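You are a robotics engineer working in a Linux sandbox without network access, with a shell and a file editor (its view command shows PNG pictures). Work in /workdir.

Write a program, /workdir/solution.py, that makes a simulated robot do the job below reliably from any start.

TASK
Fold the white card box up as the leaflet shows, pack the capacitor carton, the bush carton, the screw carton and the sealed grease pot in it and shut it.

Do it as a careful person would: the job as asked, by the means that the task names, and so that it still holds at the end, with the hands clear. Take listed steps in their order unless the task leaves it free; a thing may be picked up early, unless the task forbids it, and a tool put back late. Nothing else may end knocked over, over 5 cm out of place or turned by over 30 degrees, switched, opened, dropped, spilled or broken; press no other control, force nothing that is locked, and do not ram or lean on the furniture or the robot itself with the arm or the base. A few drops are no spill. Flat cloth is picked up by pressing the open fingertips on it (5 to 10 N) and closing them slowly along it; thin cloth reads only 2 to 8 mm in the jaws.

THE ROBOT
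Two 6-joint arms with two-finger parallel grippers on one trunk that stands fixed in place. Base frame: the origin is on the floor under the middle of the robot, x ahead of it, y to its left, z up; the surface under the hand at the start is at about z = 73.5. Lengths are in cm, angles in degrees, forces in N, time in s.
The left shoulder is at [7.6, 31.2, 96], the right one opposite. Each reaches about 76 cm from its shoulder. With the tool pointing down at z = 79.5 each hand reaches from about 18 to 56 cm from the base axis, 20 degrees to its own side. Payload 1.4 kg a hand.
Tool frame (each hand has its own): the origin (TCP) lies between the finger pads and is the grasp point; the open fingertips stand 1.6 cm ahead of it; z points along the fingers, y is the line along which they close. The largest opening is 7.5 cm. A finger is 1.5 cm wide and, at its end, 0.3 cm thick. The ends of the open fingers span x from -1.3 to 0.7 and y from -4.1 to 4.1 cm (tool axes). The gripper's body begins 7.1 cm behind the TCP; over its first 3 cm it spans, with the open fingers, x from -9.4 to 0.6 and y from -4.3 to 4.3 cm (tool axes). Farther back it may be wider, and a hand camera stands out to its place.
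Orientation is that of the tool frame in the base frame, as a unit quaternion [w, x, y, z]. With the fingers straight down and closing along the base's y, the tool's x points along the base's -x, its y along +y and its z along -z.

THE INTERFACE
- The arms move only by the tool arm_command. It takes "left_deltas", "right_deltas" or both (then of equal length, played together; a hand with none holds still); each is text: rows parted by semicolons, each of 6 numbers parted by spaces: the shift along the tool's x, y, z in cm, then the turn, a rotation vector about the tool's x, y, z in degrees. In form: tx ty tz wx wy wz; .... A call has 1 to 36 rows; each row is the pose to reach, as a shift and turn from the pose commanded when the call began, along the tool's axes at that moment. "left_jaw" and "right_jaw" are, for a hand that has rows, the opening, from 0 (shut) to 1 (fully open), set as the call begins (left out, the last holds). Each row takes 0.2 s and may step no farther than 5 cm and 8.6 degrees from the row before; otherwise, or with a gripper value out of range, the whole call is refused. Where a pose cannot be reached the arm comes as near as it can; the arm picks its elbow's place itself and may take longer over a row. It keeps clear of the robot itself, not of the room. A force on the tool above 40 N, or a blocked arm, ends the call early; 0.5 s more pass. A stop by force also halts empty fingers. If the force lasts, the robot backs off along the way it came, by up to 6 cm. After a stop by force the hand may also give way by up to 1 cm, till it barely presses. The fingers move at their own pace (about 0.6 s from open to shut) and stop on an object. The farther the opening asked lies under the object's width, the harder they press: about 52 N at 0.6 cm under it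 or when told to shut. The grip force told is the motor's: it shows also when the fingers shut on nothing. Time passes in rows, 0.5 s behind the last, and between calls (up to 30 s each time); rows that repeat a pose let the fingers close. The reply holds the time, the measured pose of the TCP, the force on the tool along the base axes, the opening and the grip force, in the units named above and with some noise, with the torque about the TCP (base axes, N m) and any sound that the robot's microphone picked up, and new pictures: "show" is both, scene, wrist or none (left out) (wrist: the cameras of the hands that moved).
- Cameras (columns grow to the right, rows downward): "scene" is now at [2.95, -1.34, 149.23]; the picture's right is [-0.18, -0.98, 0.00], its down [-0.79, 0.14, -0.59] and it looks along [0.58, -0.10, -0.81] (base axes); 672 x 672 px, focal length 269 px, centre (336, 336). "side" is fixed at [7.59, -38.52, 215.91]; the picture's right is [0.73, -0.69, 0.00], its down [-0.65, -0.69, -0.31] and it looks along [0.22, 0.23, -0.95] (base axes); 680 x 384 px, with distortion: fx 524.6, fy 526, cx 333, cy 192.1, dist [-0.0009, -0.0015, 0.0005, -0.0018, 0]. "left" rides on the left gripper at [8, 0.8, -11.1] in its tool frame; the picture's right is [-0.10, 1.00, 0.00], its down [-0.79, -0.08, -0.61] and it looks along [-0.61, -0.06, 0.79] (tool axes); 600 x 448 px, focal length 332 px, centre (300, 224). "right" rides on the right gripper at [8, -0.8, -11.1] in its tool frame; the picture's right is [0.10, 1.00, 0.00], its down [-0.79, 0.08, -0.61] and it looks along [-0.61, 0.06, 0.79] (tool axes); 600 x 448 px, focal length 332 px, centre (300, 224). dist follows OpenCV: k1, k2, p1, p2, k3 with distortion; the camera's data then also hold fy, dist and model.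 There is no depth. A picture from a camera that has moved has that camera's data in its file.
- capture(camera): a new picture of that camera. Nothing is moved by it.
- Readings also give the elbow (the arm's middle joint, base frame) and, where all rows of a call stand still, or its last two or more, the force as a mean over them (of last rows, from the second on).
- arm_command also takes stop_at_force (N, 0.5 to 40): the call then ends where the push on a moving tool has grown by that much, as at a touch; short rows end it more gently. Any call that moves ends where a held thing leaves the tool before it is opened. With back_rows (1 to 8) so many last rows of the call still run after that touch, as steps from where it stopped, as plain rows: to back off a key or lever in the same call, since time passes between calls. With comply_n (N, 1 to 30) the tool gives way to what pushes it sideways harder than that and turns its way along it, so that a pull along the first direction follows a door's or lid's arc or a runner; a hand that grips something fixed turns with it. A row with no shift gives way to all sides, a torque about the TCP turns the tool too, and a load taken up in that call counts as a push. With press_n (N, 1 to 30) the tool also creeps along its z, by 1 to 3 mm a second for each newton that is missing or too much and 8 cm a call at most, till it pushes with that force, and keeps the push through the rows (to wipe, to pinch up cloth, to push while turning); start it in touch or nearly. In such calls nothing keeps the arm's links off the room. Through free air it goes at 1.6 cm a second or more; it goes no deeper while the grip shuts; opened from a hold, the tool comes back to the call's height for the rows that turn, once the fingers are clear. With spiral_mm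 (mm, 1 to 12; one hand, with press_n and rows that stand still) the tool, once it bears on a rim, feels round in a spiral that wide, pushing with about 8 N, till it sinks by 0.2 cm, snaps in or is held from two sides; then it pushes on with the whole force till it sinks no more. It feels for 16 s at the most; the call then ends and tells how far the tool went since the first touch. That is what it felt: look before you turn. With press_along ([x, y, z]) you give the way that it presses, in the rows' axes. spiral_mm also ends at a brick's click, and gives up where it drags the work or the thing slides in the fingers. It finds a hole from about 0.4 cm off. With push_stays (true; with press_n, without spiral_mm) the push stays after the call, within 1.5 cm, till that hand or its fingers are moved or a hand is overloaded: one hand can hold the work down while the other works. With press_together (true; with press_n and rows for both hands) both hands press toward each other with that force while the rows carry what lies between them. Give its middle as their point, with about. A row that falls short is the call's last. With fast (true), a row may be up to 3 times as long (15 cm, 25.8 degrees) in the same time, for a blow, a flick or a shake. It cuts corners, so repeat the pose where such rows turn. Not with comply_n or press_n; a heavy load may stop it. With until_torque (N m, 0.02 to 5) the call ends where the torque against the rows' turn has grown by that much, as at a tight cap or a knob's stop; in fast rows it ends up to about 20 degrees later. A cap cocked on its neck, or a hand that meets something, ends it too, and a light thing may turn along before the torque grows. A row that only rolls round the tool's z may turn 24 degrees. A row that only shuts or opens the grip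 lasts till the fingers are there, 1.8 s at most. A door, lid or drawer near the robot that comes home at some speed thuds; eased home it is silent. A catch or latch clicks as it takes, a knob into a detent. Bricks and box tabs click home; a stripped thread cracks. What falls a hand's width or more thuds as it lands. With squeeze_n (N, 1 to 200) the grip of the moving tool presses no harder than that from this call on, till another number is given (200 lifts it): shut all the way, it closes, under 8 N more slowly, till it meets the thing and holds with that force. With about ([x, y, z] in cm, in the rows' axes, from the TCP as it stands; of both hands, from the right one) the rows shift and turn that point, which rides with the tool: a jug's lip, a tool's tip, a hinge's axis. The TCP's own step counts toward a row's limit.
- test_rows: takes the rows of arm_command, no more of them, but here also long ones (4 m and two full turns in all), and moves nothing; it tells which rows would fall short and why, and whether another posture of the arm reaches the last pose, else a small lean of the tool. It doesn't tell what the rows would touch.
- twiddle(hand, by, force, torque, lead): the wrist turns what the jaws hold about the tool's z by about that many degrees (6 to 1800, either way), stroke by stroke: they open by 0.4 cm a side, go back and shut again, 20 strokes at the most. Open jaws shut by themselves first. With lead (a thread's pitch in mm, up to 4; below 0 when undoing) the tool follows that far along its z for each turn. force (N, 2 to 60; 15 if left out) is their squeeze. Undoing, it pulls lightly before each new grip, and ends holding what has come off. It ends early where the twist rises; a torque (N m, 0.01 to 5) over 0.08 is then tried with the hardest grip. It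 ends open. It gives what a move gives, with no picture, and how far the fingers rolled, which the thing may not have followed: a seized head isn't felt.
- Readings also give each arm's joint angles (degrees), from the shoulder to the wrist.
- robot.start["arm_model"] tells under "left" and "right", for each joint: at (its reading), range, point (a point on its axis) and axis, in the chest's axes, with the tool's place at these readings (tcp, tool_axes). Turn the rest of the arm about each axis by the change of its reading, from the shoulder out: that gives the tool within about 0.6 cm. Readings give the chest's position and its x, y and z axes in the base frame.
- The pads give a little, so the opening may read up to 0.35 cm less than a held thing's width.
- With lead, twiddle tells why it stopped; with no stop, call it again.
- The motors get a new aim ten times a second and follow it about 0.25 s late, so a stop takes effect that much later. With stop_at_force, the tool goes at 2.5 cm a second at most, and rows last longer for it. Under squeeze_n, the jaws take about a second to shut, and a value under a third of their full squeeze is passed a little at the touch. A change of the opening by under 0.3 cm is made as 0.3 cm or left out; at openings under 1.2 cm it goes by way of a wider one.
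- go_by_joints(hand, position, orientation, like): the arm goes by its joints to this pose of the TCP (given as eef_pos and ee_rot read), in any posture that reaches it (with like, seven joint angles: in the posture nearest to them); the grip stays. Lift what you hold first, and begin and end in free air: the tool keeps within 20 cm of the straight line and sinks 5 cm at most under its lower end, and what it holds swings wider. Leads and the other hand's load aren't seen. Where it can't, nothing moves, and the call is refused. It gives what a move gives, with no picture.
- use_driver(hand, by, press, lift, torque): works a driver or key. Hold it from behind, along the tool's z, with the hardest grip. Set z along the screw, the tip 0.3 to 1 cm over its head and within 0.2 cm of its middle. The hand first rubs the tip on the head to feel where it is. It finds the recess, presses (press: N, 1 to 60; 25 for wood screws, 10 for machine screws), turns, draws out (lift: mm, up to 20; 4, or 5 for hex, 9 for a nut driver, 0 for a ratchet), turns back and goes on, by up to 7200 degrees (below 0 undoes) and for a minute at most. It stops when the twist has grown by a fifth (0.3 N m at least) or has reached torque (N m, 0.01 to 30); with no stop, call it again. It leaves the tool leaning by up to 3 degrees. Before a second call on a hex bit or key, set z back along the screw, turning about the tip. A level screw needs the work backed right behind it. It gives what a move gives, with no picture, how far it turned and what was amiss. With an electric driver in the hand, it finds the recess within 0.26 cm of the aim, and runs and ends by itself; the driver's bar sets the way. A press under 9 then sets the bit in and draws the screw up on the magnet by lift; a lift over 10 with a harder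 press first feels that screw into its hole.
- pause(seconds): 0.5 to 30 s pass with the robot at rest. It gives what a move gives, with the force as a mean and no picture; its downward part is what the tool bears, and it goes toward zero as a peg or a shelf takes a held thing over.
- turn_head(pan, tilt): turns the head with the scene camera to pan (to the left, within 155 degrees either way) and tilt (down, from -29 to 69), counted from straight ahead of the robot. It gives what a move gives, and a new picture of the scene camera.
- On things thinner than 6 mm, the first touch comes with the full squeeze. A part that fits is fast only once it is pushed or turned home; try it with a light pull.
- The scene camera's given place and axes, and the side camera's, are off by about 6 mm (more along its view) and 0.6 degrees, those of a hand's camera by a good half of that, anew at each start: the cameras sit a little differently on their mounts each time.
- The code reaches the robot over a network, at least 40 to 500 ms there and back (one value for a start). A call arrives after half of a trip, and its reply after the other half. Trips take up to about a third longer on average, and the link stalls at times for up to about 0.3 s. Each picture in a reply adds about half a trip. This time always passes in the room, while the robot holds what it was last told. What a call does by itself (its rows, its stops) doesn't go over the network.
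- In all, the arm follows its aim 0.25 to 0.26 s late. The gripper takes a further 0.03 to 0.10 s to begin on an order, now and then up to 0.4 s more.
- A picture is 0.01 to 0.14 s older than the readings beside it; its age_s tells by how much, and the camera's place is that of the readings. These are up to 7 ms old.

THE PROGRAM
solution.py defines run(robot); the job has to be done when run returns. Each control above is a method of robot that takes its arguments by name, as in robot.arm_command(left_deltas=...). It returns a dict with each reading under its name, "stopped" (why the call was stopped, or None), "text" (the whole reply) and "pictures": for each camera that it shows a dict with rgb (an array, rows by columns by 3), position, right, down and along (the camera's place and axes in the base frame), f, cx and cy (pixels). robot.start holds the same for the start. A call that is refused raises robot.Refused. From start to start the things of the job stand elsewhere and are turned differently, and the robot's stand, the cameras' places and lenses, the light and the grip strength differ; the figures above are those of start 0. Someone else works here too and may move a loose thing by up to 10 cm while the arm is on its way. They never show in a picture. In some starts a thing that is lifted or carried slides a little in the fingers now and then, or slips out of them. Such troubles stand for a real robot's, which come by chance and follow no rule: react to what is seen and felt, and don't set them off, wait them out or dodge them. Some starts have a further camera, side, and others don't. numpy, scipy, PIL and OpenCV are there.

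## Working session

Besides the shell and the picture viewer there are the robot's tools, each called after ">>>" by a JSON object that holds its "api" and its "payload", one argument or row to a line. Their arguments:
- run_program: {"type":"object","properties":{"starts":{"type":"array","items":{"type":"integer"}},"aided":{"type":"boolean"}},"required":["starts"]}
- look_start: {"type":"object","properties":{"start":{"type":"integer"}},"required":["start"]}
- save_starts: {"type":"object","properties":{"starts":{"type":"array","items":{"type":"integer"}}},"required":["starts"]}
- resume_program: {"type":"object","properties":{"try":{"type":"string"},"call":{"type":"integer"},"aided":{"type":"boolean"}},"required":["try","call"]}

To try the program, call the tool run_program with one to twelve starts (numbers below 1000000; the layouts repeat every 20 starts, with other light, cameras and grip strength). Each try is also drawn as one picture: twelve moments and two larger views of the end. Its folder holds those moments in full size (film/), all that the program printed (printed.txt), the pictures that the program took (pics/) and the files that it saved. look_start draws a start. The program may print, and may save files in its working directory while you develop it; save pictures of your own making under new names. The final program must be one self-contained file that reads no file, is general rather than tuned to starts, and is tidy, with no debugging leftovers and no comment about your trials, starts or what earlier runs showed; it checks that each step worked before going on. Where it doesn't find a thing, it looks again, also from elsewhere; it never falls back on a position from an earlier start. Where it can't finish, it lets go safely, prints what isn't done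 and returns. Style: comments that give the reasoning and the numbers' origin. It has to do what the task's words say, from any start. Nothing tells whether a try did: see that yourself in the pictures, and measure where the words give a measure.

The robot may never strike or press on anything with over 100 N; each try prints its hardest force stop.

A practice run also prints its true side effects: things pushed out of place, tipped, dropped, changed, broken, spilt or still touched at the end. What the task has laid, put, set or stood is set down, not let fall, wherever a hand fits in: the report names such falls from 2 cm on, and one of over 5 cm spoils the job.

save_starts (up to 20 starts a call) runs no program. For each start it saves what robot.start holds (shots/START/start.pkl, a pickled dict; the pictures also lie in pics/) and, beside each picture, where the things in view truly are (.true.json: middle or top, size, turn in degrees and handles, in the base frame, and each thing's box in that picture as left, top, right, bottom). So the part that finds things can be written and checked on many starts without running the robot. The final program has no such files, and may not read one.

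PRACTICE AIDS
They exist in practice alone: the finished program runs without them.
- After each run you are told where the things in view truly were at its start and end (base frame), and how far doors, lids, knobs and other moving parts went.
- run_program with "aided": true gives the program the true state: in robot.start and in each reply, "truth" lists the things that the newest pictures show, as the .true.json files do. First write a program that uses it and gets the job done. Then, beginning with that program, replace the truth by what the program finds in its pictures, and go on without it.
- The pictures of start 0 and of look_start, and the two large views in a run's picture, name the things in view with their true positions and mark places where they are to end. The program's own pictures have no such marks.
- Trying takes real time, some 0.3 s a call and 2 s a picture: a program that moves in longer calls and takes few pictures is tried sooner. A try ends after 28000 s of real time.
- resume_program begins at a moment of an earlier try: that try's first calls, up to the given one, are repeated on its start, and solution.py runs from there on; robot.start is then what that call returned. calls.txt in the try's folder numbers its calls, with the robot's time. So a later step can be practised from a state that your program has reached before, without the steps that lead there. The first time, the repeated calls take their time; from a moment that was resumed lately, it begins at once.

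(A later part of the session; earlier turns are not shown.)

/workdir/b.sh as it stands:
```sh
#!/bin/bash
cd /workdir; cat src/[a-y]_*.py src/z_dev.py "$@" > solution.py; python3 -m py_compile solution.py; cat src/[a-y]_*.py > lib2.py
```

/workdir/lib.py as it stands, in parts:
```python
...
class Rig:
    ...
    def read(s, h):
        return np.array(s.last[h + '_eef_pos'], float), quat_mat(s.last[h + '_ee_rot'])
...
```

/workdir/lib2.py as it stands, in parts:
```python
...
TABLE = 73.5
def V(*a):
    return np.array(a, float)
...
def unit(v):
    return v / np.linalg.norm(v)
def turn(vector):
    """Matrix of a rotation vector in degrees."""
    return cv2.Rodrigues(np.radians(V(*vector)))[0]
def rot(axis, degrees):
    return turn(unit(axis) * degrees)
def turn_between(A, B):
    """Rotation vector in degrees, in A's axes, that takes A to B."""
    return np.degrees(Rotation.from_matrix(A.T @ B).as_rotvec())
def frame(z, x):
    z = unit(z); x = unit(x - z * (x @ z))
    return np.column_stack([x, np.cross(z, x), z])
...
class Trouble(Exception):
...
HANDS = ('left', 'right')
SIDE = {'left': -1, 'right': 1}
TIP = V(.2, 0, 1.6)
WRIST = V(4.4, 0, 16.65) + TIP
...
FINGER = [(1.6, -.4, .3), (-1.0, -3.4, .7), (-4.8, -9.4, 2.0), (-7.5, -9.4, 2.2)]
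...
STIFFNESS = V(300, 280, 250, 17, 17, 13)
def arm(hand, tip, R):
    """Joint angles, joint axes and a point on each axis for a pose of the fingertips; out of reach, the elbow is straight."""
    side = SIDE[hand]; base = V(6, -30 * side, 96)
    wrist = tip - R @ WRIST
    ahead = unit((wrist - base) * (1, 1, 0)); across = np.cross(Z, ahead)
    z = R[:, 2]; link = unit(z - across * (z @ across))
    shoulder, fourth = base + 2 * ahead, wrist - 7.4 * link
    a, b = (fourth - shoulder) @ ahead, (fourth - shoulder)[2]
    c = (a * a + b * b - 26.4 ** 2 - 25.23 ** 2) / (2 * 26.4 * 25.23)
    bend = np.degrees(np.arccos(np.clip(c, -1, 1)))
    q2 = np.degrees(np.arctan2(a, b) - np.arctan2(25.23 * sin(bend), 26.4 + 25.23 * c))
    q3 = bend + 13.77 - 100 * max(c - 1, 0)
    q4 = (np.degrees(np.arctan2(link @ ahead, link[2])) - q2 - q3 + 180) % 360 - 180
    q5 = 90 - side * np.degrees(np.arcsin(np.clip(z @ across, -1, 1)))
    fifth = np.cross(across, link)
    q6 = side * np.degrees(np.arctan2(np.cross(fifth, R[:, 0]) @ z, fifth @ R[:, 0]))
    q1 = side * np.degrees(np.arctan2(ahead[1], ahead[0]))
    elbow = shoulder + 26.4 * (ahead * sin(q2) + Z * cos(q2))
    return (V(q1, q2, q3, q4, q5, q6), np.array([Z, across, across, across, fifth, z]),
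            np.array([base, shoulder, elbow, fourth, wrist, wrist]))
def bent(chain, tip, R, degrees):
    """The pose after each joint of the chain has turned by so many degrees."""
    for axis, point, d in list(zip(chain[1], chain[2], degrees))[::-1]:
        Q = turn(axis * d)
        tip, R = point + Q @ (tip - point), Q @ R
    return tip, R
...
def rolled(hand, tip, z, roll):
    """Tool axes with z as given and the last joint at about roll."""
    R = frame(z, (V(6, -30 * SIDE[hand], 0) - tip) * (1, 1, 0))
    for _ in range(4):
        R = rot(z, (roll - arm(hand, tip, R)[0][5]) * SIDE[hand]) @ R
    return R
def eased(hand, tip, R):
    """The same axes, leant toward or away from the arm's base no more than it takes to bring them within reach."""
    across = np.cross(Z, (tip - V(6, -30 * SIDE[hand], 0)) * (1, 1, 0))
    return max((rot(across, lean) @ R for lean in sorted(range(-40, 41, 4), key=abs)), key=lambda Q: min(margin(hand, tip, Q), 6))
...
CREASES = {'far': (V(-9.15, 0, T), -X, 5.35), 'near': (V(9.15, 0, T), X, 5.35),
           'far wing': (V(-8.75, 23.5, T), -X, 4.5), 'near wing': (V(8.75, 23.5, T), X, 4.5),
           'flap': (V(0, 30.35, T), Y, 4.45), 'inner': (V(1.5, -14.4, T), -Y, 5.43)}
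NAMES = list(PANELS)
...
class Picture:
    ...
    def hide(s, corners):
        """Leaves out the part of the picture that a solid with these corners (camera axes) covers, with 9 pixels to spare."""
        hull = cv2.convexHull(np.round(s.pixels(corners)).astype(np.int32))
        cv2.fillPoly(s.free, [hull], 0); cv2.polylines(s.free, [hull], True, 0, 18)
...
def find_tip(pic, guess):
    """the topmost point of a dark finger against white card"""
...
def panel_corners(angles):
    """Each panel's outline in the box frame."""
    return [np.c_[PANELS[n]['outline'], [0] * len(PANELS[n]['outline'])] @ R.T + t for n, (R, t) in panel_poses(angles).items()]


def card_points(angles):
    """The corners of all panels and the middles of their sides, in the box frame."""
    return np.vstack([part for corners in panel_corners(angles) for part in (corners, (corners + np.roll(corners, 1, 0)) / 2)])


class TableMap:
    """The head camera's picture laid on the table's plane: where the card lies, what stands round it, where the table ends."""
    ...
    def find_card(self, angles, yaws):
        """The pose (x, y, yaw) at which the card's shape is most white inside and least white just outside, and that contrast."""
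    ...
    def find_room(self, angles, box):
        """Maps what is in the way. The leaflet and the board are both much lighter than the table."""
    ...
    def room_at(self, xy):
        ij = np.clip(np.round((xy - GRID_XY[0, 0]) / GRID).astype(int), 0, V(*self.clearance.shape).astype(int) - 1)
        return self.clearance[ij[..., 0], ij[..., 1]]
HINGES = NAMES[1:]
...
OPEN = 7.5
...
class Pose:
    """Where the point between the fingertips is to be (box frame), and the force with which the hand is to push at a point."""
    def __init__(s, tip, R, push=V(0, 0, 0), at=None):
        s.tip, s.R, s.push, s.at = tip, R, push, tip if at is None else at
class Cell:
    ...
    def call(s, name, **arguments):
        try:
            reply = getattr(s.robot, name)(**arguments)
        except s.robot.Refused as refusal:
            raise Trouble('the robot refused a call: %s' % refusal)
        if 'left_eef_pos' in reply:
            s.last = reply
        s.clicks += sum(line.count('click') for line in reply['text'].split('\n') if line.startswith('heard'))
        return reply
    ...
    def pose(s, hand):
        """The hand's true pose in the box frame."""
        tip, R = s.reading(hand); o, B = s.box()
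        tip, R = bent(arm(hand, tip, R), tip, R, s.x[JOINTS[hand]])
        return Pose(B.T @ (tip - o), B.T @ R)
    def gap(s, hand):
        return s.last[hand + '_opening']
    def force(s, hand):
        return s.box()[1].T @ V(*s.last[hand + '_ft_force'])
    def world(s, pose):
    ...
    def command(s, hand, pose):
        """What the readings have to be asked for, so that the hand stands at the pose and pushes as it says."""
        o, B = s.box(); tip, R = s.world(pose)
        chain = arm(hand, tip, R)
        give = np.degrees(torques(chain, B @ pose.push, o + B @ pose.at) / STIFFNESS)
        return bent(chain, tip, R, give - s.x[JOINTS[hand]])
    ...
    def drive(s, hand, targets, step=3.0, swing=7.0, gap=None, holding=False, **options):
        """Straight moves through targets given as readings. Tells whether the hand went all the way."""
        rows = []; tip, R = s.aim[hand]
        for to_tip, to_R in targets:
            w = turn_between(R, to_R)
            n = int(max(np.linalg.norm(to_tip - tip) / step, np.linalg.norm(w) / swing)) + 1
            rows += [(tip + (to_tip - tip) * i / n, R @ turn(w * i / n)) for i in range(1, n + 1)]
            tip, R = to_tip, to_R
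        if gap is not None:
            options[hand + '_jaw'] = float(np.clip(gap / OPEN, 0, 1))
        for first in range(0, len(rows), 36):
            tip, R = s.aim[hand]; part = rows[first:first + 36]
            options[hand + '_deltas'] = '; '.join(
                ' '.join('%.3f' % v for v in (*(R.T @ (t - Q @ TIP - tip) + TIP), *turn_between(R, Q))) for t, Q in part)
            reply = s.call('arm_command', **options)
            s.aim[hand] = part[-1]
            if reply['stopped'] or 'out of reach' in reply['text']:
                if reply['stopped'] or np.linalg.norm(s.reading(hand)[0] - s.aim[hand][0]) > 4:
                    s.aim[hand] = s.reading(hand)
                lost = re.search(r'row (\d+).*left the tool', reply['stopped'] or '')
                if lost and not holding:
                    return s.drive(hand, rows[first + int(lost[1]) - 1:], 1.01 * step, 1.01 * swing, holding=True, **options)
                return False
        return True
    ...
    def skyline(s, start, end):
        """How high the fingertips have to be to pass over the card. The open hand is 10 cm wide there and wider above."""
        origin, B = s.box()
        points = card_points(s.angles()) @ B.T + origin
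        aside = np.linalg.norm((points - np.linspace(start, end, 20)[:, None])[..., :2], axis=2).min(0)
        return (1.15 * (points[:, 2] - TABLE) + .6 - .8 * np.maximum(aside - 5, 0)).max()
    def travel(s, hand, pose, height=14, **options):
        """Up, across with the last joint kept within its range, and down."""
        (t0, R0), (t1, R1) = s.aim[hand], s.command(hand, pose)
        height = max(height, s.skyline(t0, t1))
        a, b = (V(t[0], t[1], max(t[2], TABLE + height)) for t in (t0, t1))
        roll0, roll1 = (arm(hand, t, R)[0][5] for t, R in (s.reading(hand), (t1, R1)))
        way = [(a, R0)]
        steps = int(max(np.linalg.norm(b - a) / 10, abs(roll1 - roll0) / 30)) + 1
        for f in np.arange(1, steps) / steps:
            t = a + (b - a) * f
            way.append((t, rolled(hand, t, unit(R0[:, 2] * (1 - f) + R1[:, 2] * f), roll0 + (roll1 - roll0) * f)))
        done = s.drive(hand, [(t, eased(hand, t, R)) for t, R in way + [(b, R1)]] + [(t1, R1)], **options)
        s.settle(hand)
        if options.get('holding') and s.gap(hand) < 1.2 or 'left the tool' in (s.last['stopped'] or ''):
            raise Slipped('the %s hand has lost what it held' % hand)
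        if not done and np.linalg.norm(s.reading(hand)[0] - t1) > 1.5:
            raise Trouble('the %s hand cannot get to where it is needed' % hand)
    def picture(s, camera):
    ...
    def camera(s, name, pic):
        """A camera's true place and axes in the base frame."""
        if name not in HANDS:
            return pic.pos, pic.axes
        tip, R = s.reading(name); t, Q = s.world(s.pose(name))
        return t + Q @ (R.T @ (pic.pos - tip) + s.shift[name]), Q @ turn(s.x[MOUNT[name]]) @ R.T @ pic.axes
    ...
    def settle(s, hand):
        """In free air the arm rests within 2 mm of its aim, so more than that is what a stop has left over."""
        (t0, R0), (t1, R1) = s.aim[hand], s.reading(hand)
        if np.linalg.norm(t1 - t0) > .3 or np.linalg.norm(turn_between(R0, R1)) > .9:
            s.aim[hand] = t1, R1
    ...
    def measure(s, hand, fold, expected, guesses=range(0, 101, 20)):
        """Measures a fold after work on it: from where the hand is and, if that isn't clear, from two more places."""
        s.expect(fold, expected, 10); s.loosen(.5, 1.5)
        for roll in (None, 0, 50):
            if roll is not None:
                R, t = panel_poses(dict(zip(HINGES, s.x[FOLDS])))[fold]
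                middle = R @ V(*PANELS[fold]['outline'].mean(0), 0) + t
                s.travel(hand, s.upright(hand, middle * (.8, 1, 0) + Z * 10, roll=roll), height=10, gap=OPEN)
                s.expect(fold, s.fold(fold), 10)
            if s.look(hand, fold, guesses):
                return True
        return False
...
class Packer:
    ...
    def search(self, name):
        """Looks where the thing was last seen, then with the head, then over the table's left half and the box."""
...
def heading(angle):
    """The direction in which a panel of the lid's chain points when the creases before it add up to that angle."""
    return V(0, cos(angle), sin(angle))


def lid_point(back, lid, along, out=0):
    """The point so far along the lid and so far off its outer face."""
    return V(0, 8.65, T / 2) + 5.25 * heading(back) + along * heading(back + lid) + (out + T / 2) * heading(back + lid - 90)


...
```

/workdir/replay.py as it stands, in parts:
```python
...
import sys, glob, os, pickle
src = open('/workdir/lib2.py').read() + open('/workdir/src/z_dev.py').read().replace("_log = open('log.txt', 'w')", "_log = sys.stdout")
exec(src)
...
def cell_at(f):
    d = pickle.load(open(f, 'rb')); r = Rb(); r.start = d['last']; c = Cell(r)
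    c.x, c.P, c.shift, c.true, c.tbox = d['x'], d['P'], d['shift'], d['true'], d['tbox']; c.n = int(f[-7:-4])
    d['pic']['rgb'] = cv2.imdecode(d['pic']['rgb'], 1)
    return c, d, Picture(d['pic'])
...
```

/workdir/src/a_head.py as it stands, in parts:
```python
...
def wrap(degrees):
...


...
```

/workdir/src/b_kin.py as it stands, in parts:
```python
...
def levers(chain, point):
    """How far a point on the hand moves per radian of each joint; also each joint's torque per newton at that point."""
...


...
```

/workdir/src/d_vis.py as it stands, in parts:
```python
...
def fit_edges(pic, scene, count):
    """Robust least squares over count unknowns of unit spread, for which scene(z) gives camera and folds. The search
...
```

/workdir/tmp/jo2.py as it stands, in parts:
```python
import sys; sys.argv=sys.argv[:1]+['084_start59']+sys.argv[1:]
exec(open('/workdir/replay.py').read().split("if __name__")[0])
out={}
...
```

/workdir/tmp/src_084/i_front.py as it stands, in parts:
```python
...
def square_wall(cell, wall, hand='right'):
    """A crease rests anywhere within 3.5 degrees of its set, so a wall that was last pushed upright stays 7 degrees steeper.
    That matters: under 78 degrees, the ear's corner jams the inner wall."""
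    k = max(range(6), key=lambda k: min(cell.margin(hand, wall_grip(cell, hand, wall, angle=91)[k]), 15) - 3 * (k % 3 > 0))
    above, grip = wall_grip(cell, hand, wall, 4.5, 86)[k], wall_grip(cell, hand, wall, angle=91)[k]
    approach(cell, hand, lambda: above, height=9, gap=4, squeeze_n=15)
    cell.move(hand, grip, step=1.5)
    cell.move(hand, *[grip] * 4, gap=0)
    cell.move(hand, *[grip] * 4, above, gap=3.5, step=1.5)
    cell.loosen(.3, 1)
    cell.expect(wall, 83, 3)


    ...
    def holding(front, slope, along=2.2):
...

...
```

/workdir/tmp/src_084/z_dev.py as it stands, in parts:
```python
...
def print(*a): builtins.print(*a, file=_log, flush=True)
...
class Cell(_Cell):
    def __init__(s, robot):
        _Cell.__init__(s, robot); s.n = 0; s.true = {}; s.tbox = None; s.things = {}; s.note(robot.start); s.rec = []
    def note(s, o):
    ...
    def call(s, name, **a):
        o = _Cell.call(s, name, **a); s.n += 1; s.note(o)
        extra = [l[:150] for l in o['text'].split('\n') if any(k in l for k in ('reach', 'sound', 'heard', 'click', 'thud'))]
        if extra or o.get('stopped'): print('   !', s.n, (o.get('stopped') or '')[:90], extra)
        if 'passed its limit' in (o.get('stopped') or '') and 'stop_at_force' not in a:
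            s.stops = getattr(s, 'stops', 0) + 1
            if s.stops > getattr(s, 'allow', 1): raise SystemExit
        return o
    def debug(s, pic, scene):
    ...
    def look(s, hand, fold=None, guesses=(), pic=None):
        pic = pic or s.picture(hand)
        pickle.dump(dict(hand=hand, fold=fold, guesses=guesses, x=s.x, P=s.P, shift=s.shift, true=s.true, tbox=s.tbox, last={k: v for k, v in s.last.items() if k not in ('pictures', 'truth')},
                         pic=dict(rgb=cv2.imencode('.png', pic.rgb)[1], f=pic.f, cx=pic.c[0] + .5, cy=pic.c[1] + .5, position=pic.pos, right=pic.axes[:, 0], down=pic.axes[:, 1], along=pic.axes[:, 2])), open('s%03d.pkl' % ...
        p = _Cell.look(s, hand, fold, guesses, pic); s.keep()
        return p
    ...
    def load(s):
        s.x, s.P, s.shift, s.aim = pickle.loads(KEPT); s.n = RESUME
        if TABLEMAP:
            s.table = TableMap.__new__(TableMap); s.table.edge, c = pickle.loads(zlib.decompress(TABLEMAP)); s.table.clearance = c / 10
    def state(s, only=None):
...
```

```bash
cd /workdir && cat > src/e_cell.py <<'E'


# ---------------------------------------------------------------------------------------------------------------------
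# The robot and what it knows
# ---------------------------------------------------------------------------------------------------------------------

# The estimate: the box's x, y and yaw, the creases' angles, and for each arm the errors of its joint readings, the turn
# of its camera on the mount, and the shift of the arm as a whole.
BOX, FOLDS = slice(0, 3), slice(3, 17)
JOINTS = {'left': slice(17, 23), 'right': slice(26, 32)}
MOUNT = {'left': slice(23, 26), 'right': slice(32, 35)}
STAND = {'left': slice(35, 38), 'right': slice(38, 41)}
UNKNOWNS = 41
CM_PER_N = .03                                              # how far the arm gives along the fingers


class Pose:
    """Where the point between the fingertips is to be (box frame), and the force with which the hand is to push at a point."""

    def __init__(self, tip, R, push=V(0, 0, 0), at=None):
        self.tip, self.R, self.push, self.at = tip, R, push, tip if at is None else at


def first_covariance():
    """The hands are turned by 2 to 6 degrees from their readings, mostly in the wrist, yet in the middle of their range
    the fingertips are off by millimetres only. So each arm gets the shift that makes up for its joints' errors there."""
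    P = np.eye(UNKNOWNS) * .05 ** 2
    for hand in HANDS:
        middle = V(42, ARM_BASE[hand][1], TABLE + 15)
        effects = np.zeros((UNKNOWNS, 6))
        effects[JOINTS[hand]] = np.eye(6)
        effects[STAND[hand]] = -np.radians(levers(arm(hand, middle, frame(-Z, -X)), middle)).T
        P += effects * V(.5, .6, 1, 3.2, 2, 2.3) ** 2 @ effects.T
        P[STAND[hand], STAND[hand]] += np.eye(3) * .2 ** 2
        P[MOUNT[hand], MOUNT[hand]] += np.eye(3) * .35 ** 2
    return P


class Cell:
    """Keeps the estimate x with its covariance P, and moves the hands by it."""

    def __init__(self, robot):
        self.robot, self.last = robot, robot.start
        self.aim = {hand: self.reading(hand) for hand in HANDS}        # the commanded poses, from which rows are counted
        self.x, self.P = np.zeros(UNKNOWNS), first_covariance()
        self.shift = {hand: np.zeros(3) for hand in HANDS}             # of each camera on its hand
        self.calibrated = dict.fromkeys(HANDS, False)
        self.clicks, self.laden, self.table = 0, None, None

    def call(self, name, **arguments):
        try:
            reply = getattr(self.robot, name)(**arguments)
        except self.robot.Refused as refusal:
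            raise Trouble('the robot refused a call: %s' % refusal)
        if 'left_eef_pos' in reply:
            self.last = reply
        self.clicks += sum(line.count('click') for line in reply['text'].split('\n') if line.startswith('heard'))
        return reply

    # The card

    def box(self, x=None):
        x = self.x if x is None else x
        return V(x[0], x[1], TABLE), rot(Z, x[2])

    def world(self, pose):
        origin, B = self.box()
        return origin + B @ pose.tip, B @ pose.R

    def local(self, tip, R):
        origin, B = self.box()
        return Pose(B.T @ (tip - origin), B.T @ R)

    def angles(self):
        return dict(zip(HINGES, self.x[FOLDS]))

    def fold(self, name):
        return self.angles()[name]

    def spread(self, name):
        return np.sqrt(np.diag(self.P)[FOLDS][HINGES.index(name)])

    def expect(self, name, angle, spread):
        """Sets a crease to what the work on it should have made of it."""
        k = FOLDS.start + HINGES.index(name)
        self.x[k], self.P[k], self.P[:, k] = angle, 0, 0
        self.P[k, k] = spread ** 2

    def loosen(self, cm, degrees, folds=0):
        """Allows for the box having shifted and turned, and for its raised panels having moved."""
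        self.P[BOX, BOX] += np.diag(V(cm, cm, degrees) ** 2)
        self.P[FOLDS, FOLDS] += np.diag((folds * (abs(self.x[FOLDS]) > 3)) ** 2.)

    # The hands

    def reading(self, hand):
        w, x, y, z = self.last[hand + '_ee_rot']
        R = Rotation.from_quat([x, y, z, w]).as_matrix()
        return V(*self.last[hand + '_eef_pos']) + R @ TIP, R

    def pose(self, hand):
        """The hand's true pose in the box frame."""
        tip, R = self.reading(hand)
        tip, R = bent(arm(hand, tip, R), tip, R, self.x[JOINTS[hand]])
        return self.local(tip + self.x[STAND[hand]], R)

    def gap(self, hand):
        return self.last[hand + '_opening']

    def force(self, hand):
        return self.box()[1].T @ V(*self.last[hand + '_ft_force'])

    def command(self, hand, pose):
        """What the readings have to be asked for, so that the hand stands at the pose and pushes as it says."""
        tip, R = self.world(pose)
        tip, B = tip - self.x[STAND[hand]], self.box()[1]
        chain = arm(hand, tip, R)
        torques = levers(chain, tip + B @ (pose.at - pose.tip)) @ B @ pose.push / 100
        return bent(chain, tip, R, np.degrees(torques / STIFFNESS) - self.x[JOINTS[hand]])

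    def margin(self, hand, pose):
        return min(margin(hand, *self.world(pose)), margin(hand, *self.command(hand, pose)))

    def upright(self, hand, tip, roll=0):
        """The pose at a point with the fingers as nearly straight down as the arm allows and the last joint at roll."""
        at = self.world(Pose(tip, np.eye(3)))[0]
        return self.local(at, eased(hand, at, rolled(hand, at, -Z, roll)))

    def settle(self, hand):
        """In free air the arm rests within 2 mm of its aim, so more than that is what a stop has left over."""
        (t0, R0), (t1, R1) = self.aim[hand], self.reading(hand)
        if np.linalg.norm(t1 - t0) > .3 or np.linalg.norm(turn_between(R0, R1)) > .9:
            self.aim[hand] = t1, R1

    # Moving

    def drive(self, hand, targets, step=3, swing=7, gap=None, holding=False, **options):
        """Straight moves through targets given as readings, in rows of at most step cm and swing degrees. Tells whether
        the hand went all the way. A panel that slides out of the jaws stops a call too, but ends the move only if holding."""
        rows = [self.aim[hand]]
        for to_tip, to_R in targets:
            tip, R = rows[-1]
            w = turn_between(R, to_R)
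            count = int(max(np.linalg.norm(to_tip - tip) / step, np.linalg.norm(w) / swing)) + 1
            rows += [(tip + (to_tip - tip) * f, R @ turn(w * f)) for f in np.arange(1, count + 1) / count]
        if gap is not None:
            options[hand + '_jaw'] = float(np.clip(gap / OPEN, 0, 1))
        for first in range(0, len(rows) - 1, 36):
            part = rows[first:first + 37]
            tip, R = part[0]
            options[hand + '_deltas'] = '; '.join(
                ' '.join('%.3f' % v for v in (*(R.T @ (t - Q @ TIP - tip) + TIP), *turn_between(R, Q))) for t, Q in part[1:])
            reply = self.call('arm_command', **options)
            self.aim[hand] = part[-1]
            if reply['stopped']:
                self.aim[hand] = self.reading(hand)
                slid = re.search(r'row (\d+).*left the tool', reply['stopped'])
                return bool(slid) and not holding and self.drive(
                    hand, rows[first + int(slid[1]):], 1.01 * step, 1.01 * swing, holding=True, **options)
            if 'out of reach' in reply['text']:
                self.aim[hand] = where_cut_short(part, reply['text']) or self.reading(hand)
                return False
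        return True

    def move(self, hand, *poses, **options):
        return self.drive(hand, [self.command(hand, pose) for pose in poses], **options)

    def follow(self, hand, pose, push, gap=None, load=1):
        """One step against a springy load. The wrist gives by 1 cm for 2.5 N, so its lag tells the push for the next step."""
        self.move(hand, *[Pose(pose.tip, pose.R, push)] * 2, gap=gap, step=1)
        return np.clip(push + 2 * load * (pose.tip - self.pose(hand).tip), -14, 14)

    def skyline(self, start, end):
        """How high the fingertips have to be to pass over the card. The open hand is 10 cm wide there and wider above."""
        origin, B = self.box()
        points = card_points(self.angles()) @ B.T + origin
        aside = np.linalg.norm((points - np.linspace(start, end, 20)[:, None])[..., :2], axis=2).min(0)
        return (1.15 * (points[:, 2] - TABLE) + .6 - .8 * np.maximum(aside - 5, 0)).max()

    def route(self, hand, t1, R1, height):
        """Up, across with the last joint kept within its range, and down. On the way the hand leans as its reach demands."""
        t0, R0 = self.aim[hand]
        level = TABLE + max(height, self.skyline(t0, t1))
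        a, b = (V(t[0], t[1], max(t[2], level)) for t in (t0, t1))
        roll0, roll1 = arm(hand, t0, R0)[0][5], arm(hand, t1, R1)[0][5]
        way = [(t, R0) for t in np.linspace(t0, a, int((a[2] - t0[2]) / 3) + 2)[1:]]
        count = int(max(np.linalg.norm(b - a) / 6, abs(roll1 - roll0) / 20)) + 1
        for f in np.arange(1, count) / count:
            t = a + (b - a) * f
            way.append((t, rolled(hand, t, unit(R0[:, 2] * (1 - f) + R1[:, 2] * f), roll0 + (roll1 - roll0) * f)))
        return [(t, eased(hand, t, R)) for t, R in way + [(b, R1)]] + [(t1, R1)]

    def travel(self, hand, pose, height=14, **options):
        """Goes from free air to free air, at least so high over the table."""
        tip, R = self.command(hand, pose)
        self.settle(hand)
        for _ in range(3):
            done = self.drive(hand, self.route(hand, tip, R, height), **options)
            self.settle(hand)
            if options.get('holding') and (self.gap(hand) < 1.2 or 'left the tool' in (self.last['stopped'] or '')):
                raise Trouble('the %s hand has lost what it held' % hand)
            if done or np.linalg.norm(self.reading(hand)[0] - tip) < 1.5:
                return
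            if self.last['stopped']:
                break
        raise Trouble('the %s hand cannot get to where it is needed' % hand)

    # Looking

    def picture(self, camera):
        return Picture(self.call('capture', camera=camera)['pictures'][camera])

    def lens(self, hand, pic):
        """The hand camera's place, from the fingertips, and its axes, both in tool axes."""
        tip, R = self.reading(hand)
        return R.T @ (pic.pos - tip) + self.shift[hand], R.T @ pic.axes

    def camera(self, name, pic):
        """A camera's true place and axes in the base frame."""
        if name not in HANDS:
            return pic.pos, pic.axes
        (tip, R), (eye, axes) = self.world(self.pose(name)), self.lens(name, pic)
        return tip + R @ eye, R @ turn(self.x[MOUNT[name]]) @ axes

    def find_fingers(self, hand, pic):
        """Corrects the camera's place on the hand by where it sees the corners of the open fingertips."""
        eye, axes = self.lens(hand, pic)
        corners = [V(.7, side * (self.gap(hand) / 2 + .08), 1.3) - TIP - eye for side in (-1, 1)]
        pixels = [find_tip(pic, pic.pixels(corner @ axes)) for corner in corners]
        if any(pixel is None for pixel in pixels):
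            return False
        rays = [unit(axes @ V(*((pixel - pic.c) / pic.f), 1)) for pixel in pixels]
        across = [np.eye(3) - np.outer(ray, ray) for ray in rays]
        shift = np.linalg.solve(sum(across) + .005 * np.eye(3), sum(A @ corner for A, corner in zip(across, corners)))
        if np.linalg.norm(shift) > 1.5:                     # the mount is off by half a centimetre at the most
            return False
        self.shift[hand] = self.shift[hand] + shift
        return True

    def hide_fingers(self, hand, pic):
        """Leaves out the fingers, the gripper's body and a thing that it holds."""
        eye, axes = self.lens(hand, pic)
        half = self.gap(hand) / 2
        solids = [[(x, side * (half + y), z) for z, flare, thick in pair for x in (flare, .7) for y in (0, thick)]
                  for side in (-1, 1) for pair in zip(FINGER, FINGER[1:])]
        solids.append([(x, y, z) for x in (-9.4, .7) for y in (-6, 6) for z in (-6.8, -12)])
        if self.laden == hand:
            solids.append([(x, y, z) for x in (-3.2, 3.2) for y in (-half, half) for z in (-.7, 2.7)])
        for solid in solids:
            pic.hide((np.array(solid) - TIP - eye) @ axes)

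    def match(self, hand, pic):
        """Fits the estimate to a picture of the hand's camera. Each joint also gets a little play that holds for this picture only."""
        (tip, R), (eye, axes) = self.reading(hand), self.lens(hand, pic)
        chain, L = arm(hand, tip, R), np.linalg.cholesky(self.P + 1e-9 * np.eye(UNKNOWNS))

        def scene(z):
            x = self.x + L @ z[6:]
            origin, B = self.box(x)
            t, Q = bent(chain, tip, R, x[JOINTS[hand]] + V(.15, .15, .2, .3, .3, .3) * z[:6])
            return B.T @ (t + x[STAND[hand]] + Q @ eye - origin), B.T @ Q @ turn(x[MOUNT[hand]]) @ axes, dict(zip(HINGES, x[FOLDS]))

        z, C, seen = fit_edges(pic, scene, 6 + UNKNOWNS)
        good, due = np.sum(list(seen.values()), 0)
        self.views[good] = scene(z) #D
        return dict(x=self.x + L @ z[6:], P=L @ C[6:, 6:] @ L.T, seen=seen, good=good, share=good / max(due, 55))

    def look(self, hand, fold=None, guesses=(), pic=None):
        """Updates the estimate from a picture, and tells whether the card, and that fold, showed clearly. Where the edges
        aren't as expected, the card may have slid, or the fold may be near one of the guesses."""
        def shows(result):
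            return fold is None or result['seen'][fold][0] >= max(8, .45 * result['seen'][fold][1])

        self.settle(hand)
        pic = pic or self.picture(hand)
        self.hide_fingers(hand, pic)
        self.views = {} #D
        best, before = self.match(hand, pic), (self.x.copy(), self.P.copy())
        self.loosen(2.5, 6, 5)
        for guess in (None, None, *guesses):
            if best['share'] > .75 and shows(best):
                break
            if guess is not None:
                self.expect(fold, guess, 10)
            other = self.match(hand, pic)
            if other['good'] + 30 * shows(other) > 1.05 * best['good'] + 30 * shows(best):
                best = other
        found = best['share'] > .55                         # a right fit finds 70 to 95 % of the edge points, a wrong one under half
        self.x, self.P = (best['x'], best['P']) if found else before
        self.seen = best['seen']; self.share = best['share']; self.debug(pic, self.views[best['good']]) #D
        return found and shows(best) and (fold is None or self.spread(fold) < 3.5)

    def measure(self, hand, fold, expected):
        """Measures a fold after work on it: from where the hand is and, if that isn't clear, from two more places."""
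        self.expect(fold, expected, 10)
        self.loosen(.5, 1.5)
        for roll in (None, 0, 50):
            if roll is not None:
                middle = panel_corners(self.angles())[NAMES.index(fold)].mean(0)
                self.travel(hand, self.upright(hand, middle * (.8, 1, 0) + Z * 10, roll), height=10, gap=OPEN)
                self.expect(fold, self.fold(fold), 10)
            if self.look(hand, fold, range(0, 101, 20)):
                return True
        return False


def where_cut_short(rows, text):
    """A row that is out of reach ends its call, and the command stays as far before that row's end as the reply says."""
    short = re.search(r'out of reach.*?row (\d+).*?short by ([\d.]+) cm and ([\d.]+) deg', text)
    if not short or not 0 < int(short[1]) < len(rows):
        return None
    (t0, R0), (t1, R1) = rows[int(short[1]) - 1], rows[int(short[1])]
    w = turn_between(R0, R1)
    missing = max(float(short[2]) / max(np.linalg.norm(t1 - t0), .1), float(short[3]) / max(np.linalg.norm(w), .1))
    done = max(1 - missing, 0)
    return t0 + done * (t1 - t0), R0 @ turn(done * w)
E
cat > src/f_place.py <<'E'


# ---------------------------------------------------------------------------------------------------------------------
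# Finding the card and bringing it to where the arms can work on it
# ---------------------------------------------------------------------------------------------------------------------

def park(cell, hand):
    """Takes a hand out of the other's way and out of the head camera's view of the table."""
    origin, B = cell.box()
    tip = V(28, -48 * SIDE[hand], TABLE + 24)
    if np.linalg.norm(cell.reading(hand)[0] - tip) > 8:
        cell.travel(hand, cell.upright(hand, B.T @ (tip - origin)), height=20)


def survey(cell):
    """Finds the card, as it is folded now, and what stands round it. Glare on the table may spoil one of the views."""
    for hand in HANDS:
        park(cell, hand)
    yaws = cell.x[2] + np.arange(-80, 81, 5) if cell.table else np.arange(0, 360, 5)
    views = []
    for pan, tilt in ((-10, 60), (-25, 52), (8, 68)):
        table = TableMap(Picture(cell.call('turn_head', pan=pan, tilt=tilt)['pictures']['scene']))
        views.append((*table.find_card(cell.angles(), yaws), table))
        if views[-1][1] > .7:
            break
    box, contrast, table = max(views, key=lambda view: view[1])
    if contrast < .45:
        raise Trouble('the box is nowhere to be seen')
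    table.find_room(cell.angles(), box)
    print(cell.n, 'survey', box, contrast, 'edge', table.edge) #D
    cell.table, cell.x[BOX] = table, box
    cell.P[BOX], cell.P[:, BOX] = 0, 0
    cell.loosen(1.2, 2)


def relocate(cell, hand):
    """Looks at the box from higher up and, if it has been moved far, searches the table for it."""
    park(cell, 'left' if hand == 'right' else 'right')
    cell.loosen(1.5, 4)
    for attempt, roll in enumerate((0, 0, 45)):
        cell.travel(hand, cell.upright(hand, V(3, 0, 14), roll))
        if cell.look(hand):
            return
        if attempt == 0:
            survey(cell)
    raise Trouble('the box does not look as it should')


def approach(cell, hand, pose, **options):
    """Goes to pose(), which lies in free air, and checks from there that the box is where it is thought to be.
    If too little of it shows from there, a look from higher up has to do."""
    checked = False
    for _ in range(4):
        cell.travel(hand, pose(), **options)
        before = cell.pose(hand).tip
        cell.loosen(.25, .7)
        if not cell.look(hand) and not checked:
            print(cell.n, 'approach: look failed', cell.state()) #D
            relocate(cell, hand)
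            checked = True
        elif np.linalg.norm(cell.pose(hand).tip - before) < 1.5:
            return
    raise Trouble('the box is not where the cameras expect it')


def let_go(cell):
    """Takes the load off both hands, opens them a little and draws them out along the fingers."""
    for hand in HANDS:
        tip, R = cell.reading(hand)
        if tip[2] < TABLE + 20:
            cell.drive(hand, [(tip, R)] * 3 + [(tip - 6 * R[:, 2], R)], gap=cell.gap(hand) + 2, step=1.5, squeeze_n=30)
            cell.settle(hand)


def calibrate(cell, hand):
    """Finds the hand camera's place from the fingertips, seen against the white card, and then the arm's errors."""
    for attempt, roll in enumerate((0, 40, -40, 20)):
        if cell.calibrated[hand]:
            return
        cell.travel(hand, cell.upright(hand, V(4, 2 if hand == 'right' else -6, 10 - attempt), roll), gap=OPEN)
        pic = cell.picture(hand)
        cell.calibrated[hand] = cell.find_fingers(hand, pic)
        if not cell.look(hand, pic=pic):
            relocate(cell, hand)
        print(cell.n, 'cal', hand, cell.calibrated[hand], cell.shift[hand], cell.x[JOINTS[hand]], cell.state()) #D


def press(cell, hand, pose, force):
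    """Lowers the fingertips on the card till they read that force, 5 N of which are the joints' friction. The height
    is known to 2 mm only, so the pose is corrected by the reading and returned."""
    cell.move(hand, Pose(pose.tip, pose.R, -Z * 4), Pose(pose.tip, pose.R, -Z * (force - 5)), step=.6)
    for _ in range(4):
        error = force - cell.force(hand)[2]
        if abs(error) < 4:
            break
        pose = Pose(pose.tip - Z * np.clip(error * CM_PER_N, -.4, .4), pose.R)
        cell.move(hand, Pose(pose.tip, pose.R, -Z * (force - 5)))
    return pose


def drag(cell, goal, hand='right'):
    """Slides the flat card under the fingertips, which hold it better than the table does. This cannot turn it."""
    pose = cell.upright(hand, Z * T)
    cell.travel(hand, Pose(pose.tip + 2 * Z, pose.R), height=10, gap=0)
    pose = press(cell, hand, pose, 14)
    start = cell.pose(hand).tip
    way = cell.box()[1].T @ V(*(goal - cell.x[BOX])[:2], 0)
    push = unit(way) * 3
    for f in np.r_[np.linspace(0, 1, int(np.linalg.norm(way) / 4) + 2)[1:], 1, 1]:
        tip = V(*(start + f * way)[:2], pose.tip[2])
        push = cell.follow(hand, Pose(tip, pose.R), V(*push[:2], -9), load=.6)
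        pose = Pose(tip - Z * np.clip((14 - cell.force(hand)[2]) * .02, -.3, .3), pose.R)
        if f == 1 and np.linalg.norm((cell.pose(hand).tip - start - way)[:2]) < .6:
            break
    end = cell.pose(hand).tip
    cell.move(hand, Pose(V(*end[:2], pose.tip[2]), pose.R, -Z * 6), Pose(end + 3 * Z, pose.R), step=1)
    cell.x[:2] += (cell.box()[1] @ (end - start))[:2]
    cell.loosen(1, 4)


def wall_grip(wall, angle, side, slant, height=0):
    """A pose in which a hand takes a standing side wall by the middle of its edge, the fingertips 3.2 cm from its crease."""
    crease, out, _ = CREASES[wall]
    axis = np.cross(out, Z)
    up = rot(axis, angle) @ out
    return Pose(crease - Z * T / 2 + up * (3.2 + height), frame(-up + slant * axis, side * axis))


def best_wall_grip(cell, hand, walls, boxes):
    """The grip, on one of these walls with their angles, that stays within reach for all these poses of the box."""
    def room(grip):
        rooms = [cell.margin(hand, wall_grip(*grip, height)) for cell.x[BOX] in boxes for height in (0, 4.5)]
        return min(*rooms, 15) - 7 * abs(grip[3])

    box = cell.x[BOX].copy()
    best = max([(*wall, side, slant) for wall in walls for side in (1, -1) for slant in (0, -.3, .3, -.5, .5)], key=room)
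    print(cell.n, 'wall grip', best, 'room %.0f' % room(best)) #D
    cell.x[BOX] = box
    return best


def carry(cell, goal, hand='right'):
    """Takes a standing side wall and slides the card by it."""
    walls = [(wall, cell.fold(wall)) for wall in ('far', 'near') if cell.fold(wall) > 55]
    choice = best_wall_grip(cell, hand, walls, [cell.x[BOX].copy(), goal])
    grip, above = wall_grip(*choice), wall_grip(*choice, 4.5)
    approach(cell, hand, lambda: above, height=9, gap=4, squeeze_n=20)
    start = cell.x[BOX].copy()
    error = V(*(goal - start)[:2], wrap(goal[2] - start[2]))
    cell.move(hand, grip, step=1.5)
    cell.move(hand, *[grip] * 4, gap=0)
    way = []
    for f, lift in ((0, .5), (.5, .5), (1, .5), (1, 0)):
        cell.x[BOX] = start + f * error
        way.append(cell.command(hand, Pose(grip.tip + Z * lift, grip.R)))
    if not cell.drive(hand, way, step=1.5, swing=4):        # the card has come only as far as the hand has
        there = cell.pose(hand)
        w = turn_between(grip.R, there.R) @ grip.R[2]
        cell.x[BOX] += (*(cell.box()[1] @ (there.tip - rot(Z, w) @ grip.tip))[:2], w)
    cell.move(hand, *[grip] * 4, above, gap=3, step=1.5)
    cell.loosen(.5, 1.5)
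    cell.expect(choice[0], choice[1], 3)


def is_standing(cell):
    return max(cell.fold('far'), cell.fold('near')) > 55


def free_spot(cell, wish, work, borne):
    """The pose nearest to the wish at which the card and the points where the fingers will work are 2 cm clear of the board
    and the leaflet, and at which the table bears the floor panel and the points where they will press."""
    points = np.vstack([card_points(cell.angles())[:, :2], *work])
    borne = np.vstack([(6.5, -5), (6.5, 5), *borne])
    xy = np.stack(np.meshgrid(np.arange(-12, 8, .5), np.arange(-10, 8, .5)), -1).reshape(-1, 2)
    spots = []
    for turned in range(-15, 16, 3) if is_standing(cell) else [0]:
        B = rot(Z, wish[2] + turned)[:2, :2]
        at = wish[:2] + xy[:, None]
        cramped = np.maximum(2 - cell.table.room_at(at + points @ B.T), 0)
        overhang = np.maximum(cell.table.edge - (at + borne @ B.T)[..., 0].min(1), 0)
        cost = (xy ** 2) @ (1, .5) + (turned / 3) ** 2 + 20 * cramped.max(1) + 10 * (cramped == 2).sum(1) + 30 * overhang ** 2
        spots.append((cost.min(), *(wish + (*xy[cost.argmin()], turned))))
    return V(*min(spots)[1:])


def place(cell, wish, work=(), borne=(), slack=1):
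    """Brings the card to where the arms can do the next steps."""
    for attempt in range(3):
        if not is_standing(cell):
            wish = V(*wish[:2], cell.x[2])
        goal = free_spot(cell, wish, work, borne)
        goal[2] = cell.x[2] + wrap(goal[2] - cell.x[2])
        print(cell.n, 'place', goal, 'off', goal - cell.x[BOX]) #D
        if np.all(abs(goal - cell.x[BOX]) < V(1, 1.5, 3) * (slack + attempt)):
            return
        (carry if is_standing(cell) else drag)(cell, goal)
        approach(cell, 'right', lambda: cell.upright('right', V(4, 2, 12)), height=10, gap=OPEN)
E
python3 - <<'E'
import re
def sub(f,a,b):
    p='/workdir/src/'+f; s=open(p).read(); assert s.count(a)==1,(f,a,s.count(a)); open(p,'w').write(s.replace(a,b))
sub('i_front.py','''    k = max(range(6), key=lambda k: min(cell.margin(hand, wall_grip(cell, hand, wall, angle=91)[k]), 15) - 3 * (k % 3 > 0))
    above, grip = wall_grip(cell, hand, wall, 4.5, 86)[k], wall_grip(cell, hand, wall, angle=91)[k]
''','''    *_, side, slant = best_wall_grip(cell, hand, [(wall, 91)], [cell.x[BOX].copy()])
    above, grip = wall_grip(wall, 86, side, slant, 4.5), wall_grip(wall, 91, side, slant)
''')
sub('z_dev.py',"s.rec = []","s.rec = []; s.seen = {}; s.share = 0; s.flog = open('forces.txt', 'w')")
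sub('z_dev.py',"        extra = [l","""        if name == 'arm_command':
            h = 'left' if 'left_deltas' in a else 'right'
            s.flog.write('%d %s tip %s F %s gap %.2f grip %.0f\\n' % (s.n, h[0], s.pose(h).tip, s.force(h).round(), s.gap(h), o[h + '_gripper_force'])); s.flog.flush()
        extra = [l""")
sub('z_dev.py',"s.n = RESUME\n","""s.n = RESUME
        if len(s.x) < UNKNOWNS: s.x = np.r_[s.x, np.zeros(6)]; s.P = np.pad(s.P, (0, 6)) + np.diag([0] * 35 + [.01] * 6)
""")
sub('z_dev.py',"l[:150]","l[:200]")
E
./b.sh && python3 -c "
exec(open('lib2.py').read()); print(len(HINGES), np.sqrt(np.diag(first_covariance()))[17:].round(2))"; grep -n "upright(" src/[g-m]* | cut -c1-140
```

```text
14 [0.5  0.6  1.   3.2  2.   2.3  0.35 0.35 0.35 0.5  0.6  1.   3.2  2.
 2.3  0.35 0.35 0.35 1.54 0.76 0.6  1.54 0.76 0.6 ]
src/h_ears.py:77:            cell.travel('right', cell.upright('right', V(0, 16, 10)), height=10)
src/h_ears.py:81:            cell.travel('right', cell.upright('right', V(0, 16, 10)), height=10)
src/j_pack.py:118:        self.cell.travel(self.HAND, self.cell.upright(self.HAND, above, roll=roll), height=10, gap=OPEN)
src/k_lid.py:80:    cell.travel('right', cell.upright('right', V(3, 18, 23)), height=23, gap=0)
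src/k_lid.py:186:    cell.travel('left', cell.upright('left', V(6, -12, 14)), gap=OPEN)
```

```bash
cd /workdir && python3 - <<'E'
p='/workdir/src/f_place.py'; s=open(p).read()
a=s.index('def best_wall_grip'); b=s.index('def carry')
s=s[:a]+'''def best_wall_grip(cell, hand, walls, boxes):
    """The grip, on one of these walls with their angles, that stays within reach for all these poses of the box."""
    def room(choice):
        grips = [wall_grip(*choice, height) for height in (0, 4.5)]
        rooms = [margin(hand, origin + B @ grip.tip, B @ grip.R) for origin, B in map(cell.box, boxes) for grip in grips]
        return min(*rooms, 18) - 7 * abs(choice[3])

    best = max([(*wall, side, slant) for wall in walls for side in (1, -1) for slant in (0, -.3, .3, -.5, .5)], key=room)
    print(cell.n, 'wall grip', best, 'room %.0f' % room(best)) #D
    return best


'''+s[b:]
s=s.replace("[cell.x[BOX].copy(), goal]","[cell.x, goal]")
open(p,'w').write(s)
p='/workdir/src/i_front.py'; s=open(p).read(); open(p,'w').write(s.replace("[cell.x[BOX].copy()]","[cell.x]"))
p='/workdir/replay.py'; s=open(p).read()
s=s.replace("c.n = int(f[-7:-4])","c.n = int(f[-7:-4])\n    if len(c.x) < UNKNOWNS: c.x = np.r_[c.x, np.zeros(6)]; c.P = np.pad(c.P, (0, 6)) + np.diag([0] * 35 + [.01] * 6)")
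open(p,'w').write(s)
E
./b.sh; ls runs/084_start41/s*.pkl | wc -l; time python3 replay.py 084_start41 5 16 37 47 300 520 2>&1 | tail; ls runs/084_start41/ | grep "^s0" | head -8; grep -E "^(5|1[0-9]|[2-5][0-9]) " runs/084_start41/log.txt | cut -c1-150
```

```text
78
5 None True None [] boxerr -1.2 -0.4 -0.4 m211
16 None True None [] boxerr -0.7 -0.9 -3.5 m294
s005.pkl
s013.pkl
s016.pkl
s019.pkl
s026.pkl
s028.pkl
s036.pkl
s045.pkl
5 cal right True [ 0.12  0.08 -0.18] [-0.03  0.07  0.17  2.68  1.95 -0.61] [] boxerr -1.2 -0.4 -0.4 m212
5 place [ 42.   -20.   171.62] off [ 5.6  -3.64  0.  ]
13 place [ 42.   -20.   167.93] off [ 1.5  -0.92  0.  ]
16 cal left True [ 0.35 -0.3  -0.08] [-0.69  0.15  0.46  0.   -0.55 -2.99] [] boxerr -0.7 -1.0 -3.6 m295
17 place [ 42.   -20.   165.44] off [ 1.1  -0.54  0.  ]
17 pinch far room 20
22 level -0.9 share 0.39 short 3 sink 0.00
28 far ok +3 (47, 47) 1.5 [far 14/16] boxerr -0.8 -0.9 -2.3 m146
36 far ok +1 (41, 41) 1.3 [far 30/30] boxerr -0.8 -0.9 -2.2 m146
45 far ok +1 (41, 41) 1.2 [far 41/40] boxerr -0.7 -0.9 -2.1 m150
54 far ok +1 (41, 41) 1.1 [far 54/54] boxerr -0.8 -0.8 -2.0 m151
real	0m1.407s
user	0m2.328s
sys	0m0.061s
```

```bash
cd /workdir && cat > tmp/l1.py <<'E'
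exec(open('/workdir/lib2.py').read())
np.set_printoptions(precision=0,suppress=True,linewidth=200)
def grip(total, flap, off=0, sl=.35, xo=-1):
    lid = min(total / 5, 11)
    tip = lid_point(total - lid, lid, 16.4, -T / 2) + (1.3 + off) * heading(total + flap) + xo*X
    return Pose(tip, frame(-heading(total + flap) - sl * X, X))
for box in (V(42,-20,180),V(39,-8.6,183),V(40,-7.7,183),V(39,-11,175),V(38,-10,192)):
  for flap in (46,62):
    o,B=V(*box[:2],TABLE),rot(Z,box[2])
    g=[grip(0,flap,5.5)]+[grip(t,flap) for t in (0,20,40,50,60,70,75,80,85,90)]+[grip(25,flap,6)]
    print(box,flap,V(*[margin('right',o+B@p.tip,B@p.R) for p in g]),'wrist y',min((o+B@p.tip-B@p.R@WRIST)[1] for p in g).round())
E
python3 tmp/l1.py
```

```text
[ 42. -20. 180.] 46 [-20.  12.  33.  42.  43.  42.  39.  37.  33.  29.  24.  22.] wrist y -68.0
[ 42. -20. 180.] 62 [24. 37. 48. 51. 51. 48. 42. 38. 32. 24. 15. 37.] wrist y -62.0
[ 39.  -9. 183.] 46 [26. 41. 49. 48. 44. 38. 30. 24. 18. 11.  2. 36.] wrist y -57.0
[ 39.  -9. 183.] 62 [ 45.  55.  58.  51.  45.  37.  24.  16.   7.  -3. -15.  44.] wrist y -51.0
[ 40.  -8. 183.] 46 [28. 41. 50. 48. 44. 37. 29. 23. 16.  9. -0. 36.] wrist y -56.0
[ 40.  -8. 183.] 62 [ 45.  55.  58.  51.  44.  35.  22.  14.   5.  -6. -19.  44.] wrist y -50.0
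[ 39. -11. 175.] 46 [32. 42. 44. 48. 44. 37. 28. 21. 15.  7. -2. 39.] wrist y -59.0
[ 39. -11. 175.] 62 [ 43.  43.  46.  50.  44.  34.  20.  11.   2.  -9. -20.  45.] wrist y -53.0
[ 38. -10. 192.] 46 [ 4. 22. 38. 44. 44. 41. 37. 33. 29. 24. 17. 26.] wrist y -57.0
[ 38. -10. 192.] 62 [31. 44. 52. 52. 50. 45. 37. 31. 24. 16.  5. 40.] wrist y -52.0
```

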